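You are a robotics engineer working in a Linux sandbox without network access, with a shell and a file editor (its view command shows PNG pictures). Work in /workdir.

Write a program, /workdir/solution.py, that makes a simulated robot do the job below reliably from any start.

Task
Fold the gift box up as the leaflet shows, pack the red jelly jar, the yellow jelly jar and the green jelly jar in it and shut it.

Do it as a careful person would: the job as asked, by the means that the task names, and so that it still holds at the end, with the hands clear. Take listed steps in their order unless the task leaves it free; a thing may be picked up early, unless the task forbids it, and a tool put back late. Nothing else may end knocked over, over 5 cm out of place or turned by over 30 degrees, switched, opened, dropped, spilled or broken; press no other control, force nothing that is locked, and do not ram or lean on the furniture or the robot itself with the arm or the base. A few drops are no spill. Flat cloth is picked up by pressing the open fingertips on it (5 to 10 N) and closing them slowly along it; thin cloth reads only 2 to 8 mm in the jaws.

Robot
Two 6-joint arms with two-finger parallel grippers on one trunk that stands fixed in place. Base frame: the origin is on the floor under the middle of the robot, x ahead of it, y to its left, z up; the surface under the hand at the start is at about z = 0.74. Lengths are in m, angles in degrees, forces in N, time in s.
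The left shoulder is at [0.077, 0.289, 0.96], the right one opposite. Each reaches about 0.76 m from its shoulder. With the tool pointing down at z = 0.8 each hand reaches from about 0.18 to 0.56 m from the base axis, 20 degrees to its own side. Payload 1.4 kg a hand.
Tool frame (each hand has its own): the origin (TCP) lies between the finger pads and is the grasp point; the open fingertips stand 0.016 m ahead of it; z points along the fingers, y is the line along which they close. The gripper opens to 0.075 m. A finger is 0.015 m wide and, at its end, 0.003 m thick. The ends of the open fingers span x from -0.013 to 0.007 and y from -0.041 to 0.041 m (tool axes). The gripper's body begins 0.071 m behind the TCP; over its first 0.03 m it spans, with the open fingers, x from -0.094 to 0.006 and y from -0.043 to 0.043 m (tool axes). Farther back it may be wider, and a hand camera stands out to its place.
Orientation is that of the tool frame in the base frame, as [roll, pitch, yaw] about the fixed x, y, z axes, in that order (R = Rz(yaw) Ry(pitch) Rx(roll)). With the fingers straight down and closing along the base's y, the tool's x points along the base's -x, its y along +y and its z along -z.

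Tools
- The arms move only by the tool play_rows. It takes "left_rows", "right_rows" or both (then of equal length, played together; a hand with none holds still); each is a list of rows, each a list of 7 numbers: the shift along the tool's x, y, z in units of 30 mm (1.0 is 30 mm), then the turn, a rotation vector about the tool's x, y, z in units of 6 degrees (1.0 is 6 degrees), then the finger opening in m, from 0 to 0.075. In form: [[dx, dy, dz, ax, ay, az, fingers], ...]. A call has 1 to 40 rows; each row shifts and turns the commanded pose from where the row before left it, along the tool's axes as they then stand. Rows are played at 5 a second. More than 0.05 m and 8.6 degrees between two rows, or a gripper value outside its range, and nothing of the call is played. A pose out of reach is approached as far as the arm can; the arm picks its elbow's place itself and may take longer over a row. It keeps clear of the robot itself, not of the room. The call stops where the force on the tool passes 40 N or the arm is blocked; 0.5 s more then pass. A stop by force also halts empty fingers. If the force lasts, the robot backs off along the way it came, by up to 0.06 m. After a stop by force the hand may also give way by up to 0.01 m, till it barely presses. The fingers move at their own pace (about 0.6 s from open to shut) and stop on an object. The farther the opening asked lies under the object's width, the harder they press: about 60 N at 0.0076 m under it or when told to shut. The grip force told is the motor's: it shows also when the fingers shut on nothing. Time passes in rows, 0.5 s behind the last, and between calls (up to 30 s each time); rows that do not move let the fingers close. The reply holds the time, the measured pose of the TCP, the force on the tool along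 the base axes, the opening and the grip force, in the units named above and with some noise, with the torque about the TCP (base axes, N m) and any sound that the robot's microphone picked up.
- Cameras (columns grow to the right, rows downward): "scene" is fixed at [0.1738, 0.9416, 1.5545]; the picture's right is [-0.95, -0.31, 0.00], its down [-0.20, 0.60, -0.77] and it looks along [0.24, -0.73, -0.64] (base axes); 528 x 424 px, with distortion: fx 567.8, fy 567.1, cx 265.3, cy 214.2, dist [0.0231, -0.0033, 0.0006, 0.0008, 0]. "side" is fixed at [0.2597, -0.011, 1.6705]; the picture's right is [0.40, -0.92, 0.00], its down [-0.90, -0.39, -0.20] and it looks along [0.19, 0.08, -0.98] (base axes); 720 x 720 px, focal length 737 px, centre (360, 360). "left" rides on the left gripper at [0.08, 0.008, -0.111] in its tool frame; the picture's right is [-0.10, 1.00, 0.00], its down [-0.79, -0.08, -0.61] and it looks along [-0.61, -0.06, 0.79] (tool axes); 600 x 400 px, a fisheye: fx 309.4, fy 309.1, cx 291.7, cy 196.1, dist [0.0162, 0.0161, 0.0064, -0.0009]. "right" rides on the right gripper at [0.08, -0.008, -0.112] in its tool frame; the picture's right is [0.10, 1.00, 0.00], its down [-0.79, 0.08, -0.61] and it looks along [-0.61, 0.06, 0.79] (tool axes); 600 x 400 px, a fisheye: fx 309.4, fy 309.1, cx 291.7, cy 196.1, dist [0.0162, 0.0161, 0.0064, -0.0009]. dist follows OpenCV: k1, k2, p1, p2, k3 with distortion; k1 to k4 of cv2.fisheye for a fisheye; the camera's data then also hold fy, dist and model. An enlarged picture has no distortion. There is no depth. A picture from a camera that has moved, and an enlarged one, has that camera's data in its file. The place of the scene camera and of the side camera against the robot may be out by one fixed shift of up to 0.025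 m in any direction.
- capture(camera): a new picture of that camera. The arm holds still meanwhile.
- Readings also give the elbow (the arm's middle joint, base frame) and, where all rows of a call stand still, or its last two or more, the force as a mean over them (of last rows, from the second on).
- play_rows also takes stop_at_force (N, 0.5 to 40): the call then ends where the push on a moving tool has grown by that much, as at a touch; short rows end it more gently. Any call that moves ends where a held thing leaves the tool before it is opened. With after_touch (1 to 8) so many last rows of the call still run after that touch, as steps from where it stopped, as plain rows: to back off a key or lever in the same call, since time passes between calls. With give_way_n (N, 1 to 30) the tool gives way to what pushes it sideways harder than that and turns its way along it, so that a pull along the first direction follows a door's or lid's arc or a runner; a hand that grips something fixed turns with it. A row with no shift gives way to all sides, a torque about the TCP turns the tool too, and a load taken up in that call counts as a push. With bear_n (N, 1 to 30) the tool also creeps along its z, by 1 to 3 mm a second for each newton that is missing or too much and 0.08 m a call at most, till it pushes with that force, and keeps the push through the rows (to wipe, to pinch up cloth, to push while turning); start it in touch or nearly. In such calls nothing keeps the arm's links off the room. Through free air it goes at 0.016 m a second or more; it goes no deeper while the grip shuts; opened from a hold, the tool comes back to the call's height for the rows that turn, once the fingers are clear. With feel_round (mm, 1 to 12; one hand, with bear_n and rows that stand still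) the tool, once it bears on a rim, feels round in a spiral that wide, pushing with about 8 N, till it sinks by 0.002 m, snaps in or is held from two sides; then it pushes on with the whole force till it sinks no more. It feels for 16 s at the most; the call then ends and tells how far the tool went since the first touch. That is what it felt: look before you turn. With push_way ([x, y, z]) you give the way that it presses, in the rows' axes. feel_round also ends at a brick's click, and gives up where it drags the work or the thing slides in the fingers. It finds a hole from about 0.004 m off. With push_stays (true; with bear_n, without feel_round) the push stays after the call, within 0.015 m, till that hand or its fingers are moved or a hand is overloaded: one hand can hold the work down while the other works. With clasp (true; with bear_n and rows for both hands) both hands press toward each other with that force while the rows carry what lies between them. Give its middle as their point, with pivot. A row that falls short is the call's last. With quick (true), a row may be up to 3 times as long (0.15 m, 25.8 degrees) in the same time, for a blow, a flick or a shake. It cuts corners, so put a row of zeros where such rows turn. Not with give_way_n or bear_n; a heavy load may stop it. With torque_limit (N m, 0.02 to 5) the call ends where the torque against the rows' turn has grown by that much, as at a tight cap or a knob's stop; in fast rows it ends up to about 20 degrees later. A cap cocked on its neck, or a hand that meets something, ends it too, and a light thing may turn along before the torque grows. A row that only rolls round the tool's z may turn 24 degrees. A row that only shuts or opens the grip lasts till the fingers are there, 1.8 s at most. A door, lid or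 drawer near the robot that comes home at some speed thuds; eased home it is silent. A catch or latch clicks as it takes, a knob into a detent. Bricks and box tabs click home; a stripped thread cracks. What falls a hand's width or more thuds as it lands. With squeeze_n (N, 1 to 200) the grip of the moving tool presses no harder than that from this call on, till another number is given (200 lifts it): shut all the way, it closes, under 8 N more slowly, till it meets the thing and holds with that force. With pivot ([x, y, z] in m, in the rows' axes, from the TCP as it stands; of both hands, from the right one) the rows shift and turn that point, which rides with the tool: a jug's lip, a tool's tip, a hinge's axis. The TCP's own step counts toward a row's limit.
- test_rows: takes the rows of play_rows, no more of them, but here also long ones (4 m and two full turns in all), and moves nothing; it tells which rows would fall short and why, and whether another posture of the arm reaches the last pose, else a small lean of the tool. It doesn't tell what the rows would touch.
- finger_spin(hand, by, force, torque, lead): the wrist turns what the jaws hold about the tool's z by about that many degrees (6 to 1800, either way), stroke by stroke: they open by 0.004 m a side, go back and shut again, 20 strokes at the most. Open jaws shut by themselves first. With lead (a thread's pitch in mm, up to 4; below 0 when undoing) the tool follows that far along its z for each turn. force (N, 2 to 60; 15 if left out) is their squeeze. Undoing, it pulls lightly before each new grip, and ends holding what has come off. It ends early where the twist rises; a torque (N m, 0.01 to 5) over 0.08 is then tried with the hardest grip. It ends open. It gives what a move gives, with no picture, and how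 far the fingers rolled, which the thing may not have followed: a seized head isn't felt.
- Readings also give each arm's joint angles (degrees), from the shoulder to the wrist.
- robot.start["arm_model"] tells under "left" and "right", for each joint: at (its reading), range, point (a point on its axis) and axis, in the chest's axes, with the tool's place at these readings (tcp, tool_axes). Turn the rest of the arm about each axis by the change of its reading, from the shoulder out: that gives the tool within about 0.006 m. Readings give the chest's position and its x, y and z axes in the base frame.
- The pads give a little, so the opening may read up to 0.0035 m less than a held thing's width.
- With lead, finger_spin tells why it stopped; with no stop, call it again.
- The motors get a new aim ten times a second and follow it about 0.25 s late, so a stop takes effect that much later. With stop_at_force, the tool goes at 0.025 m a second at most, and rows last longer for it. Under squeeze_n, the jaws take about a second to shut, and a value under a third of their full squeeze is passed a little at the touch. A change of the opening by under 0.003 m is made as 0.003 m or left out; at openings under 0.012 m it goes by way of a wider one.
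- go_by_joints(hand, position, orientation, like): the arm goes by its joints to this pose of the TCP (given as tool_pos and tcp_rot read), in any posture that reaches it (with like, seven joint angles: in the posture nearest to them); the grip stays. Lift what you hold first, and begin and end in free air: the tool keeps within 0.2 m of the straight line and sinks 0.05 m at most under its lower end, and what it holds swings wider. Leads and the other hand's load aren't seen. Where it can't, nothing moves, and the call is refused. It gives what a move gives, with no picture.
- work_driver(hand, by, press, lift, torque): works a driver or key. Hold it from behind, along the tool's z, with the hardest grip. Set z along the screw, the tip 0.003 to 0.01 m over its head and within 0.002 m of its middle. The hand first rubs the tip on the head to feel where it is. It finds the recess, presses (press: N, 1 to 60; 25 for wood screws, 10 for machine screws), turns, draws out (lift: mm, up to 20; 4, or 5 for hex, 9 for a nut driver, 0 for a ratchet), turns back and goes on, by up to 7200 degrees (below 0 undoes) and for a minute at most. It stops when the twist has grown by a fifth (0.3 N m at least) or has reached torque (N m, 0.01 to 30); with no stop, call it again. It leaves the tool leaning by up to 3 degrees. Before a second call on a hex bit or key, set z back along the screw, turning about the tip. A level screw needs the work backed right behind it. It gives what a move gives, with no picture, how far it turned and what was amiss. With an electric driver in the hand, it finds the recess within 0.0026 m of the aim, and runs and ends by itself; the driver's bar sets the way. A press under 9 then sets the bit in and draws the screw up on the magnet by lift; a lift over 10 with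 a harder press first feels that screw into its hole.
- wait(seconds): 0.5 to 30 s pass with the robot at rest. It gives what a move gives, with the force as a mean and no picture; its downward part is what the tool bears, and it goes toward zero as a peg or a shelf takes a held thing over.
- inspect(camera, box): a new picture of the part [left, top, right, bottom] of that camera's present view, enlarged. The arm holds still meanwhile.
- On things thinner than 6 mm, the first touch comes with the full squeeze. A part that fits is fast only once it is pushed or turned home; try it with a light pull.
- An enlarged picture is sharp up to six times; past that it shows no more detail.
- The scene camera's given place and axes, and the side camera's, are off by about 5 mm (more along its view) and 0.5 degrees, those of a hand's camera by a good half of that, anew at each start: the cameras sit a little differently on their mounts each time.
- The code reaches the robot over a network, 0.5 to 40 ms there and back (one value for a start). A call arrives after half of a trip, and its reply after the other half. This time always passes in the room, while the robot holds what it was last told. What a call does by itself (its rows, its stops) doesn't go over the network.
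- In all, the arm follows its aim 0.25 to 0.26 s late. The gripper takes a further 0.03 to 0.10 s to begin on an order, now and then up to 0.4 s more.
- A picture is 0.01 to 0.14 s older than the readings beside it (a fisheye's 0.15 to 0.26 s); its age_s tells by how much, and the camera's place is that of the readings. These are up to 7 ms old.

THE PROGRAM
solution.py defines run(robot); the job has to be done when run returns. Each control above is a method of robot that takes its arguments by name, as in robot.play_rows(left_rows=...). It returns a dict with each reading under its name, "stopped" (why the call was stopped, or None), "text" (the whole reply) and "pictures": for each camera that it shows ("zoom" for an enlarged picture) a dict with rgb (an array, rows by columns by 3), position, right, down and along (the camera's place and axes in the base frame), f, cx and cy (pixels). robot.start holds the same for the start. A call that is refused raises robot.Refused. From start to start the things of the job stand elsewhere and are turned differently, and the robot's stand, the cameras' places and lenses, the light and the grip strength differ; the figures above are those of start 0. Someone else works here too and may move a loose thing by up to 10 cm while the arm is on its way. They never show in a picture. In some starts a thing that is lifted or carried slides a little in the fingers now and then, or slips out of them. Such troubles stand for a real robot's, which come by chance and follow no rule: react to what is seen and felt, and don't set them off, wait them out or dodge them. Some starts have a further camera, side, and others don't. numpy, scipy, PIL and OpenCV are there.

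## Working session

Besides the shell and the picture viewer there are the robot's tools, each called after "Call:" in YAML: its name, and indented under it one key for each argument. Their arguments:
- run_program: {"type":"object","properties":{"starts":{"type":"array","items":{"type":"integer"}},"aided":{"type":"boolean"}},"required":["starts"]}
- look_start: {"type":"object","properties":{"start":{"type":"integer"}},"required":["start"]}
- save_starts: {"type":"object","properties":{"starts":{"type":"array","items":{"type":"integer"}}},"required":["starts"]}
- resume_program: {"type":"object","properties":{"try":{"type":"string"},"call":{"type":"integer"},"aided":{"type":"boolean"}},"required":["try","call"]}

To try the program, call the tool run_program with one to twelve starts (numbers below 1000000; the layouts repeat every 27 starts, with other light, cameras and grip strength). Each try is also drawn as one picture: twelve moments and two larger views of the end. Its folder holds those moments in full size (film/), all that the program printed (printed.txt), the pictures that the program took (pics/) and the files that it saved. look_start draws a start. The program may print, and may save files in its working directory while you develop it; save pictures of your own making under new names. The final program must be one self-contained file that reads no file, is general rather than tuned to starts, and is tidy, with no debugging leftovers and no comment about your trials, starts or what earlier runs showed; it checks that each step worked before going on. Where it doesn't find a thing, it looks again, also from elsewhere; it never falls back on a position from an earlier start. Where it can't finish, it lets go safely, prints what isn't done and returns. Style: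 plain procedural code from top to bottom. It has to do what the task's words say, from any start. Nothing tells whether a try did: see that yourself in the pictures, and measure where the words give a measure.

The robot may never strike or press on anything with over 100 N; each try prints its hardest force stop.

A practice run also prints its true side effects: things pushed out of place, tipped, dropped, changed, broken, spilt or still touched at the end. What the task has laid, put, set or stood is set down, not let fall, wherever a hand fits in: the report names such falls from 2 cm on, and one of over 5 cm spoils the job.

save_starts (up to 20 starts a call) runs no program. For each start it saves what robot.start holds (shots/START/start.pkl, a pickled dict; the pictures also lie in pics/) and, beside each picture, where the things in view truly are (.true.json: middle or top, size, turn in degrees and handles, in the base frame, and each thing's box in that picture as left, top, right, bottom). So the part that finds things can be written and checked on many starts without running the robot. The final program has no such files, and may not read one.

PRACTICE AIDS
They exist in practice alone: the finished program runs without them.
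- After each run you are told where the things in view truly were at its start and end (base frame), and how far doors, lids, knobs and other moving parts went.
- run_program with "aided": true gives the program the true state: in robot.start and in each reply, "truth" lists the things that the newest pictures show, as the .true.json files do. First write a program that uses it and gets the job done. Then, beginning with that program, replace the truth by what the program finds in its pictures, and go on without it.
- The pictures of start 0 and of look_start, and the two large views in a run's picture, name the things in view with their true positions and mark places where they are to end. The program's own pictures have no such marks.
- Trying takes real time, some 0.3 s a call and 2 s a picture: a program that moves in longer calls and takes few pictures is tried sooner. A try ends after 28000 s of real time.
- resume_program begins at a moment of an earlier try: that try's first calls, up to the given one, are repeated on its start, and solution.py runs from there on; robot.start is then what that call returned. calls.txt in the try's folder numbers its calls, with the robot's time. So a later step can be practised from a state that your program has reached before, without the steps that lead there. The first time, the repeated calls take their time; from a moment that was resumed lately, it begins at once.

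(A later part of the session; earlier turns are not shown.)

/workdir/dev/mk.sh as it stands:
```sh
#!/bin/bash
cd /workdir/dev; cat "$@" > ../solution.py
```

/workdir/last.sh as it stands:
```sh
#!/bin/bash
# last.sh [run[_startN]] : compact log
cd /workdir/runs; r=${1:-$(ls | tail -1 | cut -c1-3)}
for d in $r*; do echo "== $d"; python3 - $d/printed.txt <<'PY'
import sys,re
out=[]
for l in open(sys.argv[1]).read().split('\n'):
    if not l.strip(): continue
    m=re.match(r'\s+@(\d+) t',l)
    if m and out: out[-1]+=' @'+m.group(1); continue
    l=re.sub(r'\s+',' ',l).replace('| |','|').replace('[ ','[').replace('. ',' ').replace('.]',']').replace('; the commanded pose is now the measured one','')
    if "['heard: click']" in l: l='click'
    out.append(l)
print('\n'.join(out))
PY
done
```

```bash
cd /workdir; ./last.sh
```

```text
== 075_start0
left True [0.1 0.2 0.2 -3.9 1.7 -0.7] [-5 -17 2] [-0 2 -5] 14 0.65 [0.97 0.97 0.97 0.97]
right True [0.2 0.3 0.2 4.9 0.2 -1.4] [35 -16 -6] [-5 3 2] 14 1.07 [0.96 0.97 0.98 0.98]
#1 get_bearings [391 54] 23.9 sh 0.96
gauge [-1 3.6] 0.49 @66
#2 jar red 0.45 seen None true [0.422 -0.11 0.761] err None 0
#5 jar yellow 0.45 seen [0.377 -0.231 0.762] true [0.356 -0.188 0.761] err [20.9 -43.1] 0
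#8 jar green 0.45 seen None true [0.453 -0.187 0.761] err None 0
#11 jar green 0.04 seen [0.453 -0.191 0.762] true [0.453 -0.187 0.761] err [-0.5 -4 ] 0
 ! 87 lay_out:1571/store_jar:1421 ['stopped in row 3 (right hand): the held thing left the tool']
Trying again, as a move was cut short (stopped in row 3 (right hand): the held thing left the tool).
#12 until | c [391 54] 23.9 | err [0 0.4] 0.1 sh 0.97  @95
#13 jar green 0.04 seen None true [0.514 -0.191 0.761] err None 0
#16 jar green 0.04 seen [0.513 -0.196 0.762] true [0.514 -0.191 0.761] err [-1 -4.7] 0
 ! 106 lay_out:1571/store_jar:1415/take_jar:1367 ['stopped in row 4 (right hand): the held thing left the tool']
Trying again, as a move was cut short (stopped in row 4 (right hand): the held thing left the tool).
#17 until | c [391 54] 23.9 | err [0.2 0.2] 0.0 sh 0.96  @114
#18 jar green 0.04 seen [0.525 -0.217 0.762] true [0.526 -0.212 0.761] err [-1.5 -4.2] 0
#19 jar green 0.04 seen [0.525 -0.217 0.762] true [0.526 -0.212 0.761] err [-1.4 -4.4] 0
 ! 141 lay_out:1571/store_jar:1415/take_jar:1367 ['stopped in row 4 (right hand): the held thing left the tool']
Trying again, as a move was cut short (stopped in row 4 (right hand): the held thing left the tool).
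#22 until | c [391 54] 23.9 | err [-0 0.3] 0.0 sh 0.96  @149
#25 lay_out | c [391 54] 23.9 | err [0.1 0.2] 0.0 sh 0.96  @166
#26 shift_blank | c [434 47] 25.7 | err [-0.3 0.7] -0.0 sh 0.98  @181
#27 turn_blank | c [414 45] 4.0 | err [0.8 -0.3] -0.0 sh 0.98  @198 @199
#28 crimp tuck=12 | c [412 49] 3.6 | err [-0.1 0.4] 0.0 sh 0.97  @213
#29 crimp fr=3 | c [413 47] 3.8 | err [0 1.2] 0.0 sh 0.98  @226
#30 crimp fr=12 | c [414 52] 3.8 | err [0.3 0.1] 0.2 sh 0.98  @239
#31 raise_back bk=87 tuck=14 | c [414 48] 3.8 | bkE+=-1 | err [1.6 0.6] 0.2 tuck-3 sh 0.92  @266
#32 raise_front fr=84 | c [414 49] 3.4 | frE+=-1 | err [1.9 0.7] 0.3 tuck-3 sh 0.93  @290 @291
#33 place_box bk=83 | c [423 43] -90.3 | err [1.3 -0.4] -0.0 tuck-3 sh 1.00  @305
#34 fold_ears bk=71 frE+=89 bkE+=83 | c [427 44] -90.6 | err [1.6 -0.3] 0.1 tuck-3 sh 0.98  @328
#35 fold_ears frE-=88 bkE-=84 | c [430 43] -90.3 | err [1.2 0.7] -0.0 tuck-3 sh 0.98  @351
#36 straighten_back bk=88 | c [431 44] -89.8 | err [1.2 -0.3] 0.0 tuck-3 sh 1.00  @367
#37 place_box bk=85 | c [422 40] -89.4 | err [1.6 -0.3] -0.1 tuck-3 sh 1.00  @381
click
#38 roll_side fr=90 bk=88 bkE-=89 outer-=90 top-=92 inner-=87 | c [428 37] -89.8 | err [0.7 -0.1] 0.1 lid+3 bkE--5 top-+3 inner-+3 sh 1.00  @408
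click
#39 roll_side outer+=90 top+=94 inner+=86 | c [432 38] -89.5 | err [0.9 -0 ] -0.0 lid+3 inner++5 top-+3 sh 1.00  @435 @436
#40 lean_lid_back lid=-22 tuck=10 | c [435 37] -89.5 | err [0.2 -0.8] -0.2 lid+4 inner++5 top-+3 inner-+3 sh 1.00  @452
#42 jar yellow 0.04 seen [0.583 -0.189 0.762] true [0.584 -0.184 0.761] err [-1.3 -4.8] 0
#44 pack bkE+=89 | c [435 37] -89.5 | err [1 -0.1] -0.1 inner++5 top-+4 inner-+3 sh 0.99  @493 @494
Trying again, as the left hand cannot reach [0.533 0.113 0.928].
#45 until | c [435 37] -89.5 | bkE+=146 bkE-=142 | err [0.9 -0.8] -0.2 frE++57 top+-13 inner++4 frE-+49 outer-+4 top-+4 sh 0.99 4s @503
Trying again, as the left hand cannot reach [0.532 0.112 0.928].
#46 until | c [435 37] -89.5 | bkE+=154 bkE-=161 | err [0.6 -0.7] -0.3 frE++90 top+-13 frE-+92 outer-+4 top-+4 inner-+3 sh 0.99 4s @512
Trying again, as the left hand cannot reach [0.532 0.112 0.927].
#47 until | c [435 37] -89.5 | bkE+=174 bkE-=176 | err [0.9 -0.3] -0.2 frE++91 top++4 inner++3 frE-+92 outer-+4 top-+4 sh 1.00 4s @521
NOT DONE: the right wing is not folded ['run', 'shut', 'until']
fr=90 bk=89 lid=-21 tuck=10 frE+=89 bkE+=89 wing+=0 outer+=90 top+=94 inner+=86 frE-=89 bkE-=89 wing-=1 outer-=90 top-=92 inner-=87
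cpu 40 real 609
== 075_start12
left True [-1 0.1 0 -1 -1.5 1.7] [-4 11 -2] [-5 1 1] 14 0.68 [0.91 0.92 0.93 0.95]
right True [0.2 0 0 0.1 0.3 -2.6] [6 9 -2] [2 3 -0] 14 0.80 [0.91 0.92 0.92 0.92]
#1 get_bearings [414 -75] -59.8 sh 0.96
gauge [3.6 -0.1] 0.35 @66
#9 lay_out | c [414 -75] -59.8 | err [0.2 0.6] 0.1 sh 0.96  @90
#10 shift_blank | c [396 26] -59.7 | err [-1.5 0.9] -0.1 sh 0.97  @102
#11 shift_blank | c [393 51] -59.9 | err [-1.6 0.8] -0.2 sh 0.96  @117
#12 jar red 0.2 seen None true [0.39 -0.105 0.763] err None 0
#16 turn_blank | c [433 41] -13.3 | err [-1.4 0.3] 0.3 sh 0.96  @148
#17 turn_blank | c [439 42] -2.3 | err [-0.9 0.8] 0.1 sh 0.97  @164
#18 shift_blank | c [424 40] -2.9 | err [-1.1 0.2] 0.0 sh 0.97  @179 @180
#19 crimp tuck=12 | c [423 45] -2.7 | err [-1.2 0.7] -0.2 sh 0.97  @194
 ! 199 raise_walls:1588/crimp:1046 ['stopped in row 1 (left hand): the force on the tool passed its limit at 40 N (the readings are from after the stop)']
Trying again, as a move was cut short (stopped in row 1 (left hand): the force on the tool passed its limit at 40 N (the readings are from after the stop)).
#20 until | c [423 46] -3.1 | err [-1 0.3] -0.2 sh 0.98  @207
 ! 212 raise_walls:1588/crimp:1046 ['stopped in row 1 (left hand): the force on the tool passed its limit at 40 N (the readings are from after the stop)']
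Trying again, as a move was cut short (stopped in row 1 (left hand): the force on the tool passed its limit at 40 N (the readings are from after the stop)).
#21 until | c [422 46] -3.0 | err [-1.1 0.7] -0.2 sh 0.97  @220
#22 crimp fr=11 | c [423 45] -2.8 | err [-1.7 0.4] -0.1 sh 0.95  @233
#23 raise_back bk=85 | c [422 32] -3.4 | bkE+=-2 | err [0.1 0.2] -0.1 sh 0.98  @257
#24 raise_front fr=87 frE+=-9 frE-=-9 | c [422 33] -4.0 | err [0.3 0.8] -0.0 sh 0.98  @280 @281
#25 place_box bk=83 | c [425 38] -90.5 | err [-1.2 -0.5] -0.0 sh 0.99  @295
#26 fold_ears bk=73 frE+=88 bkE+=81 | c [427 39] -90.5 | err [-0.3 -0.8] -0.2 sh 1.00  @318
#27 fold_ears bk=69 frE-=82 bkE-=87 | c [427 37] -90.5 | err [-0.1 0.7] -0.1 sh 1.00  @341
#28 straighten_back bk=86 | c [428 37] -90.2 | err [-0.5 -0.3] -0.0 sh 0.99  @357
click
#29 roll_side fr=90 bk=88 frE-=89 bkE-=89 outer-=90 top-=88 inner-=91 | c [430 36] -90.3 | err [-0.9 -0.4] -0.3 tuck+4 frE--8 outer-+3 top-+8 sh 1.00  @384
click
#30 roll_side outer+=90 top+=88 inner+=92 | c [434 37] -90.2 | err [-0.3 -0.3] -0.1 tuck+4 top++7 frE--8 outer-+3 top-+8 sh 1.00  @411 @412
#31 lean_lid_back lid=-19 tuck=10 | c [442 37] -90.4 | err [0.5 -0.2] -0.2 top++7 frE--8 outer-+3 top-+8 sh 1.00  @428
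#35 pack bkE+=89 | c [442 37] -90.4 | err [0.4 0.1] -0.1 lid+3 top++7 frE--8 outer-+3 top-+8 sh 1.00  @469 @470
Trying again, as the left hand cannot reach [0.537 0.092 0.918].
#36 until | c [442 37] -90.4 | bkE+=150 bkE-=144 | err [0.4 -0.6] -0.2 frE++57 top++3 inner+-13 frE-+49 outer-+4 top-+8 sh 1.00 4s @479
Trying again, as the left hand cannot reach [0.539 0.111 0.928].
#37 until | c [442 37] -90.4 | bkE+=173 bkE-=175 | err [0.4 -0.5] -0.3 frE++93 top++17 inner+-10 frE-+93 outer-+5 top-+8 sh 1.00 4s @488
Trying again, as the left hand cannot reach [0.54 0.111 0.928].
#38 until | c [442 37] -90.4 | bkE+=168 bkE-=176 | err [0.8 0.6] -0.1 frE++93 top++15 inner+-7 frE-+92 outer-+5 top-+8 sh 1.00 4s @497
NOT DONE: the right wing is not folded ['run', 'shut', 'until']
fr=89 bk=89 lid=-20 tuck=10 frE+=89 bkE+=89 wing+=0 outer+=90 top+=88 inner+=92 frE-=89 bkE-=89 wing-=1 outer-=90 top-=88 inner-=91
cpu 40 real 621
== 075_start13
left True [0.1 -0.1 -0.1 2.9 1.2 -2.6] [14 -5 -3] [-3 2 -0] 14 0.91 [0.97 0.97 0.97 0.98]
right False [-0.8 0.6 -0.4 4.7 -0.1 -1.7] [20 1 -4] [-1 -0 2] 14 2.28 [0.97 0.97 0.98 0.98]
left True [-2.8 0 -0.2 2.9 1.2 -2.6] [0 -36 -2] [-3 2 0] 14 0.82 [0.97 0.97 0.97 0.98]
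 ! 118 get_bearings:846/calibrate:1763/calibrate:810 ['stopped in row 18 (right hand): the force on the tool passed its limit at 40 N (the readings are from after the stop)']
NOT DONE: a move was cut short (stopped in row 18 (right hand): the force on the tool passed its limit at 40 N (the readings are from after the stop)) ['<genexpr>', 'calibrate', 'calibrate', 'play', 'play']
fr=-0 bk=0 lid=-0 tuck=0 frE+=-0 bkE+=-0 wing+=-0 outer+=0 top+=-0 inner+=-0 frE-=-0 bkE-=-0 wing-=-0 outer-=0 top-=-0 inner-=-0
cpu 14 real 112
== 075_start3
left True [-0.3 -0.2 0.2 0.2 -1 6.3] [-4 6 -4] [-2 2 -4] 14 0.68 [0.96 0.96 0.97 0.97]
right True [0.2 1 -0.7 3.1 2.2 -1.9] [4 6 -7] [1 -2 -1] 12 1.10 [0.52 0.56 0.97 0.98]
#1 get_bearings [356 98] -14.5 sh 0.97
gauge [-6.1 -6.6] -0.10 @66
#2 jar red 0.45 seen [0.735 -0.051 0.762] true [0.735 -0.072 0.761] err [-0.1 21.5] 0
#3 jar red 0.2 seen [0.842 -0.037 0.762] true [0.735 -0.072 0.761] err [107.6 35.1] 0
 ! 70 lay_out:1570/find_jar:930/look_at:915 ['stopped in row 6 (right hand): the arm was blocked']
NOT DONE: a move was cut short (stopped in row 6 (right hand): the arm was blocked) ['lay_out', 'find_jar', 'look_at', 'play', 'play']
fr=-0 bk=0 lid=-0 tuck=0 frE+=-0 bkE+=-0 wing+=-0 outer+=0 top+=-0 inner+=-0 frE-=-0 bkE-=-0 wing-=-0 outer-=0 top-=-0 inner-=-0
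cpu 8 real 68
```

```bash
cd /workdir; ls; wc -l src/*.py dev/harness.py; cat mk.sh last.sh v.sh
```

```text
__pycache__
dev
last.sh
m1.py
m2.py
mk.sh
old
pics
runs
shots
solution.py
src
src_bak1
start0
state
v.sh
   58 src/a_head.py
  268 src/b_arm.py
   64 src/c_blank.py
  100 src/d_cam.py
   78 src/e_edges.py
  175 src/f_track.py
  112 src/g_cal.py
   81 src/h_seejar.py
   92 src/k_slide.py
  149 src/l_walls.py
  121 src/m_sides.py
  143 src/n_jars.py
   89 src/o_lid.py
  101 src/w_main.py
    2 src/x_dev.py
  153 dev/harness.py
 1786 total
#!/bin/bash
# mk.sh [python lines] : dev build
cd /workdir; cat src/[a-w]_*.py dev/harness.py > solution.py; for l in "$@"; do echo "$l" >> solution.py; done; python3 -m py_compile solution.py
#!/bin/bash
# last.sh [run[_startN]] : compact log
cd /workdir/runs; r=${1:-$(ls | tail -1 | cut -c1-3)}
for d in $r*; do echo "== $d"; python3 - $d/printed.txt <<'PY'
import sys,re
out=[]
for l in open(sys.argv[1]).read().split('\n'):
    if not l.strip(): continue
    m=re.match(r'\s+@(\d+) t',l)
    if m and out: out[-1]+=' @'+m.group(1); continue
    l=re.sub(r'\s+',' ',l).replace('| |','|').replace('[ ','[').replace('. ',' ').replace('.]',']').replace('; the commanded pose is now the measured one','')
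    if "['heard: click']" in l: l='click'
    out.append(l)
print('\n'.join(out))
PY
done
#!/bin/bash
cd /workdir; rm -f /tmp/s.jpg; python3 dev/sheet.py "$@" 2>&1 | tail -1
```

```bash
cd /workdir; cat src/a_head.py src/b_arm.py src/c_blank.py
```

```text
"""Fold the gift box, pack the three jelly jars and shut it."""
from types import SimpleNamespace

import cv2
import numpy as np
from scipy.optimize import least_squares
from scipy.spatial.transform import Rotation

HANDS = ("left", "right")
SIDE = {"left": 1, "right": -1}
OTHER = {"left": "right", "right": "left"}
END = {"left": -1, "right": 1}
MARK = {"left": "-", "right": "+"}
COLOURS = ("red", "yellow", "green")
TABLE = 0.74
UP = np.array([0, 0, 1.0])
DOWN = np.diag([-1, 1, -1.0])
TCP = np.zeros(3)
TIP = np.array([0, 0, 0.015])
WIDE = 0.075
SETTLE = 5

S = SimpleNamespace()


class Trouble(Exception):
    """A step cannot be done."""


def turn(axis, degrees):
    """Rotation matrix about an axis."""
    x, y, z = np.asarray(axis, float) / np.linalg.norm(axis)
    K = np.array([[0, -z, y], [z, 0, -x], [-y, x, 0]])
    a = np.radians(degrees)
    return np.eye(3) + np.sin(a) * K + (1 - np.cos(a)) * K @ K


def rotvec(R):
    return Rotation.from_matrix(R).as_rotvec()


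def rotmat(v):
    return Rotation.from_rotvec(v).as_matrix()


def lean(toward, tilt, spin=0):
    """Tool axes: pointing down with its back at the bearing spin, the tip then swung toward a bearing."""
    a = np.radians(toward)
    return turn([np.sin(a), -np.cos(a), 0], tilt) @ turn(UP, spin) @ DOWN


def bearing(way):
    return np.degrees(np.arctan2(way[1], way[0]))


def wrap(degrees):
    return (degrees + 180) % 360 - 180


# ---------------------------------------------------------------- the arms
LIVE = [0, 1, 3, 4, 5, 6]
MOTOR_GIVE = 1 / np.array([360, 380, 330, 16, 15, 14.0])
GEAR_GIVE = 1 / np.array([1400, 1400, 1400, 130, 130, 130.0])
FRICTION_LAG = np.radians([0.17, 0.19, 0.34, 0.55, 0.4, 0.5])


def make_arm(start, hand):
    m = start["arm_model"][hand]
    C, origin = np.array(start["chest axes"]).T, np.array(start["chest position"])
    axis = np.array(m["axis"])[LIVE] @ C.T
    axis /= np.linalg.norm(axis, axis=1)[:, None]
    U, _, V = np.linalg.svd(C @ np.array(m["tool_axes"]).T)
    K = np.array([np.cross(np.eye(3), a) for a in axis])
    return SimpleNamespace(
        at=np.radians(m["at"])[LIVE], range=np.radians(m["range"])[LIVE] + [0.03, -0.03], axis=axis, K=K, KK=K @ K,
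        point=np.array(m["point"])[LIVE] @ C.T + origin, tcp=C @ m["tcp"] + origin, R=U @ V,
        offset=np.zeros(6), shift=np.zeros(3), mount=np.zeros(6), sag=np.zeros(6), slide=np.zeros(6))


def forward(arm, q):
    """Tool place, tool axes, joint points and joint axes at the joint angles q."""
    d = (q - arm.at)[:, None, None]
    steps = np.eye(3) + np.sin(d) * arm.K + (1 - np.cos(d)) * arm.KK
    R, t = np.eye(3), np.zeros(3)
    points, axes = np.empty((6, 3)), np.empty((6, 3))
    for i, Q in enumerate(steps):
        points[i], axes[i] = R @ arm.point[i] + t, R @ arm.axis[i]
        R = R @ Q
        t = points[i] - R @ arm.point[i]
    return R @ arm.tcp + t, R @ arm.R, points, axes


def jacobian(p, points, axes):
    return np.vstack([np.cross(axes, p - points).T, axes.T])


def inverse(arm, p, R, q, offset=0):
    """Joint angles for a tool pose, from the guess q, and how far they miss it."""
    for _ in range(40):
        p1, R1, points, axes = forward(arm, q + offset)
        error = np.r_[p - p1, 0.2 * rotvec(R @ R1.T)]
        if np.linalg.norm(error) < 2e-5:
            break
        J = jacobian(p1, points, axes)
        J[3:] *= 0.2
        step = np.linalg.solve(J.T @ J + 1e-5 * np.eye(6), J.T @ error)
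        q = np.clip(q + step * min(1, 0.4 / np.abs(step).max()), *arm.range.T)
    return q, np.linalg.norm(error)


def read_pose(hand):
    r = S.reading
    return np.array(r[hand + "_tool_pos"]), Rotation.from_euler("xyz", r[hand + "_tcp_rot"], degrees=True).as_matrix()


def read_joints(hand):
    return inverse(S.arm[hand], *read_pose(hand), np.radians(S.reading[hand + "_joint angles"])[LIVE])[0]


def where(hand, point=TIP):
    """Calibrated place of a point of the tool, and the tool's axes."""
    arm, q = S.arm[hand], read_joints(hand)
    yielded = (q - arm.goal[:6]) / MOTOR_GIVE * GEAR_GIVE
    p, R = forward(arm, q + yielded + arm.offset)[:2]
    return p + arm.shift + R @ point, R


def force(hand):
    return np.array(S.reading[hand + "_ft_force"])


def opening(hand):
    return S.reading[hand + "_opening"]


def aim(hand, place, R, gap=0.0, push=(0, 0, 0), point=TIP):
    """Waypoint (six joints and the gap) at which a point of the tool lies at place and pushes with push."""
    arm = S.arm[hand]
    p = place - R @ point - arm.shift
    q, miss = inverse(arm, p, R, arm.goal[:6], arm.offset)
    if miss > 0.001:
        q, miss = inverse(arm, p, R, arm.at, arm.offset)
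    if miss > 0.001:
        raise Trouble("the %s hand cannot reach %s" % (hand, np.round(place, 3)))
    _, _, points, axes = forward(arm, q + arm.offset)
    torque = np.cross(axes, place - arm.shift - points) @ push
    return np.r_[np.clip(q + torque * (MOTOR_GIVE + GEAR_GIVE), *arm.range.T), gap]


def reaches(hand, place, R, point=TIP):
    """Whether a pose is reached with some room left in every joint."""
    arm = S.arm[hand]
    q, miss = inverse(arm, place - R @ point - arm.shift, R, arm.at, arm.offset)
    room = np.minimum(q - arm.range[:, 0], arm.range[:, 1] - q)
    return miss < 0.001 and room.min() > 0.06 and room[2] > 0.2


def via(hand, place, R, gap=0.0, push=(0, 0, 0), point=TIP):
    """Like aim, but where the pose is out of reach the tool turns as much as it must."""
    arm = S.arm[hand]
    try:
        return aim(hand, place, R, gap, push, point)
    except Trouble:
        def misfit(q):
            p, Q = forward(arm, q + arm.offset)[:2]
            return np.r_[p + arm.shift + Q @ point - place, 0.02 * rotvec(Q @ R.T)]

        low, high = (arm.range + [0.05, -0.05]).T
        low[2] += 0.2
        return np.r_[least_squares(misfit, np.clip(arm.goal[:6], low, high), bounds=(low, high)).x, gap]


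def goal_pose(hand, point=TIP):
    """Where the last waypoint puts a point of the tool if nothing pushes on it."""
    arm = S.arm[hand]
    p, R = forward(arm, arm.goal[:6] + arm.offset)[:2]
    return p + arm.shift + R @ point, R


def take_reading_as_goal(hand):
    arm = S.arm[hand]
    arm.sent = read_pose(hand)
    arm.goal = np.r_[read_joints(hand), arm.goal[6]]


def play(paths, step=0.03, hold=0, **options):
    """Move one or both hands through lists of waypoints, step metres a row at most."""
    count = max(len(p) for p in paths.values())
    paths = {h: [S.arm[h].goal, *p, *[p[-1]] * (count - len(p))] for h, p in paths.items()}
    fine = {h: [] for h in paths}
    for i in range(count):
        rows = 1
        for h, p in paths.items():
            poses = [forward(S.arm[h], q)[:2] for q in np.linspace(p[i][:6], p[i + 1][:6], 4)]
            for (p0, R0), (p1, R1) in zip(poses, poses[1:]):
                swing = np.degrees(np.linalg.norm(rotvec(R0.T @ R1)))
                rows = max(rows, 3 * np.linalg.norm(p1 - p0) / step, 3 * swing / min(7.2, 700 * step))
        for h, p in paths.items():
            fine[h] += list(np.linspace(p[i], p[i + 1], int(np.ceil(rows)) + 1)[1:])
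    fine = {h: p + [p[-1]] * hold for h, p in fine.items()}
    for first in range(0, max(len(p) for p in fine.values()), 40):
        rows = {h + "_rows": [next_row(S.arm[h], w) for w in p[first:first + 40]] for h, p in fine.items()}
        S.reading = S.robot.play_rows(**rows, **options)
        S.clicks += "click" in S.reading["text"]
        if S.reading["stopped"] or "out of reach" in S.reading["text"]:
            missed = max(np.linalg.norm(S.arm[h].sent[0] - read_pose(h)[0]) for h in paths)
            for h in paths:
                take_reading_as_goal(h)
            if S.reading["stopped"] or missed > 0.02:
                raise Trouble("a move was cut short (%s)" % (S.reading["stopped"] or "out of reach"))


def next_row(arm, waypoint):
    """The row that leads to a waypoint, allowing for the sag and the friction of the joints."""
    arm.slide = np.clip(arm.slide + (waypoint - arm.goal)[:6] / np.radians(0.5), -1, 1)
    p, R = forward(arm, waypoint[:6] - arm.sag + arm.slide * FRICTION_LAG)[:2]
    p0, R0 = arm.sent
    shift, swing = R0.T @ (p - p0), rotvec(R0.T @ R)
    share = 1 / max(1, np.linalg.norm(shift) / 0.049, np.degrees(np.linalg.norm(swing)) / 8.5)
    arm.goal, arm.sent = waypoint, (p0 + share * (p - p0), R0 @ rotmat(share * swing))
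    return np.r_[share * shift / 0.03, share * np.degrees(swing) / 6, np.clip(waypoint[6], 0, WIDE)].tolist()


def learn_sag(hand, share=0.7):
    """With the hand at rest in free air: note how far its joints stand off their goal."""
    arm = S.arm[hand]
    arm.sag = np.clip(arm.sag + share * (read_joints(hand) - arm.goal[:6]), -0.03, 0.03)


def blend(A, B, share):
    return A @ rotmat(rotvec(A.T @ B) * np.clip(share, 0, 1))


def line(hand, place, R=None, gap=None, push=(0, 0, 0), point=TIP, start=None):
    """Waypoints along a straight line from the present goal, or from the pose start."""
    p0, R0 = start or goal_pose(hand, point)
    R = R0 if R is None else R
    gap = S.arm[hand].goal[6] if gap is None else gap
    swing = rotvec(R0.T @ R)
    count = int(max(np.linalg.norm(place - p0) / 0.04, np.linalg.norm(swing) / 0.24)) + 1
    return [aim(hand, p0 + (place - p0) * t, R0 @ rotmat(swing * t), gap, push, point)
            for t in np.arange(1, count + 1) / count]


def move(hand, place, R=None, gap=None, push=(0, 0, 0), point=TIP, **options):
    play({hand: line(hand, place, R, gap, push, point)}, **options)


def withdraw(hand, distance, aside=0.0):
    """Draw the tool back along its own line."""
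    (place, R), gap = goal_pose(hand), S.arm[hand].goal[6]
    play({hand: [via(hand, place - distance / 2 * R[:, 2], R, gap),
                 via(hand, place - distance * R[:, 2] + aside, R, gap)]})


def grip(hand, gap, hold=3, **options):
    play({hand: [np.r_[S.arm[hand].goal[:6], gap]]}, hold=hold, **options)


def finger(R, gap, facing):
    """Tool point at the tip of the finger whose pad faces the given way."""
    return TIP - [0, np.sign(R[:, 1] @ facing) * gap / 2, 0]


def corner(R, way):
    """Tool point of the closed fingertips that leads when they go the given way."""
    return TIP + np.clip(4 * (way @ R), -1, 1) * [0.006, 0.0027, 0]


def aloft(hand, place=None, R=None, gap=None):
    """Waypoint over a place, by default the hand's own, that is higher than the box's open lid."""
    here, axes = goal_pose(hand)
    place = here if place is None else place
    return via(hand, np.r_[place[:2], max(place[2], TABLE + 0.24)], axes if R is None else R,
               S.arm[hand].goal[6] if gap is None else gap)


def hover(targets, gap=0.0, height=0.06):
    """Bring hands to just over their targets (place, axes, tool point), by way of a point higher up."""
    play({h: [via(h, p + height * UP, R, gap, point=point)] for h, (p, R, point) in targets.items()}, step=0.04)
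    play({h: [via(h, p + (height / 2) * UP, R, gap, point=point), aim(h, p + 0.005 * UP, R, gap, point=point)]
          for h, (p, R, point) in targets.items()}, step=0.025, hold=SETTLE)
    for h in targets:
        learn_sag(h)


def land(hand, place, R, point=TIP):
    """Lower a point of the tool until it is felt to touch; gives where it does."""
    gap, free = S.arm[hand].goal[6], force(hand)[2]
    for depth in (0.002, 0.0045, 0.007, 0.01):
        play({hand: [aim(hand, place - depth * UP, R, gap, point=point)]}, step=0.005)
        touched = where(hand, point)[0]
        short = touched[2] - place[2] + depth
        if short > (0.0012 if force(hand)[2] - free > 2.5 else 0.0035):
            return touched
    raise Trouble("the %s hand finds nothing to press on" % hand)


def park_pose(hand):
    return np.array([0.27, 0.40 * SIDE[hand], 0.99]), DOWN


def reset_command(hand):
    """Go to the parking place by the joints, so that the commanded pose is known exactly."""
    arm = S.arm[hand]
    p, R = park_pose(hand)
    q = inverse(arm, p, R, arm.at)[0]
    S.reading = S.robot.go_by_joints(hand=hand, position=p.tolist(), orientation=[180, 0, 180],
                                     like=np.insert(np.degrees(q), 2, 0).tolist())
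    arm.goal, arm.sent = np.r_[q, arm.goal[6]], (p, R)


def park(*hands):
    play({h: [via(h, *park_pose(h), point=TCP)] for h in hands}, step=0.04)


def wake(robot):
    S.robot, S.reading, S.clicks, S.jars, S.carried = robot, robot.start, 0, {}, None
    S.arm = {h: make_arm(robot.start, h) for h in HANDS}
    for h in HANDS:
        S.arm[h].goal = np.r_[np.zeros(6), opening(h)]
        take_reading_as_goal(h)
    park(*HANDS)
    for h in HANDS:
        reset_command(h)


# ---------------------------------------------------------------- the blank
# In mm, from the middle of the base: x along the long walls, y toward the lid, z up from the table.
CARD = 1.6
EAR = [(88.5, 53), (131.4, 53), (135.4, 56.6), (135.4, 91), (110.5, 105.5), (88.5, 107)]
WING = [(82.6, 110.8), (91, 111.8), (99.3, 115.2), (107.6, 120.8), (115.7, 128.4), (124, 139.7),
        (132.4, 152), (132.4, 185.3), (82.6, 203)]
TUCK = [(79.3, 208.7), (79.3, 239), (77.3, 248.5), (73, 254), (66.7, 258.3), (58, 260.2)]


def make_panels():
    """For each panel: its parent, a point and the axis of its crease, and its outline."""
    panels = {
        "base": (None, None, None, [(-90.8, -51), (90.8, -51), (90.8, 51), (-90.8, 51)]),
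        "front": ("base", (0, -51), (-1, 0), [(-88.8, -108.3), (88.8, -108.3), (88.8, -51), (-88.8, -51)]),
        "back": ("base", (0, 51), (1, 0), [(-88.8, 51), (88.8, 51), (88.8, 109.1), (-88.8, 109.1)]),
        "lid": ("back", (0, 109.1), (1, 0), [(-83, 109.1), (83, 109.1), (83, 208.7), (-83, 208.7)]),
        "tuck": ("lid", (0, 208.7), (1, 0), TUCK + [(-x, y) for x, y in TUCK[::-1]]),
    }
    for s, end in ((1, "+"), (-1, "-")):
        for name, parent, crease, outline in (
                ("front ear", "front", 88.5, [(x, -y) for x, y in EAR]),
                ("back ear", "back", 88.5, EAR),
                ("wing", "lid", 82.6, WING),
                ("outer", "base", 90.8, [(90.8, -51.8), (148.8, -51.8), (148.8, 51.8), (90.8, 51.8)]),
                ("top", "outer" + end, 148.8, [(148.8, -48.6), (153.7, -48.4), (153.7, 48.4), (148.8, 48.6)]),
                ("inner", "top" + end, 153.7, [(153.7, -48.4), (210.3, -45.5), (210.3, 45.5), (153.7, 48.4)])):
            panels[name + end] = (parent, (s * crease, 0), (0, -s), [(s * x, y) for x, y in outline])
    return panels


PANELS = make_panels()


def panel_frames(angles):
    """For each panel (R, t): where a point (x, y, height over the card's middle) of the flat blank goes."""
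    frames = {"base": (np.eye(3), np.array([0, 0, CARD / 2]))}
    for name, (parent, point, axis, _) in PANELS.items():
        if parent:
            R, t = frames[parent]
            p = np.array([*point, 0.0])
            turned = R @ turn([*axis, 0], angles.get(name, 0))
            frames[name] = turned, t + (R - turned) @ p
    return frames


def box_axes():
    return turn(UP, S.yaw)


def on_box(x, y, z=0.0):
    """A point of the box (mm) in the robot's frame (m)."""
    return np.array([*S.centre, TABLE]) + box_axes() @ [x, y, z] / 1000


def in_box(place):
    return box_axes().T @ (place - [*S.centre, TABLE]) * 1000


def on_panel(name, point, angles=None):
    """A point of a panel in the robot's frame, and the panel's axes, with some crease angles replaced."""
    R, t = panel_frames({**S.angle, **(angles or {})})[name]
    return on_box(*(R @ point + t)), box_axes() @ R
```

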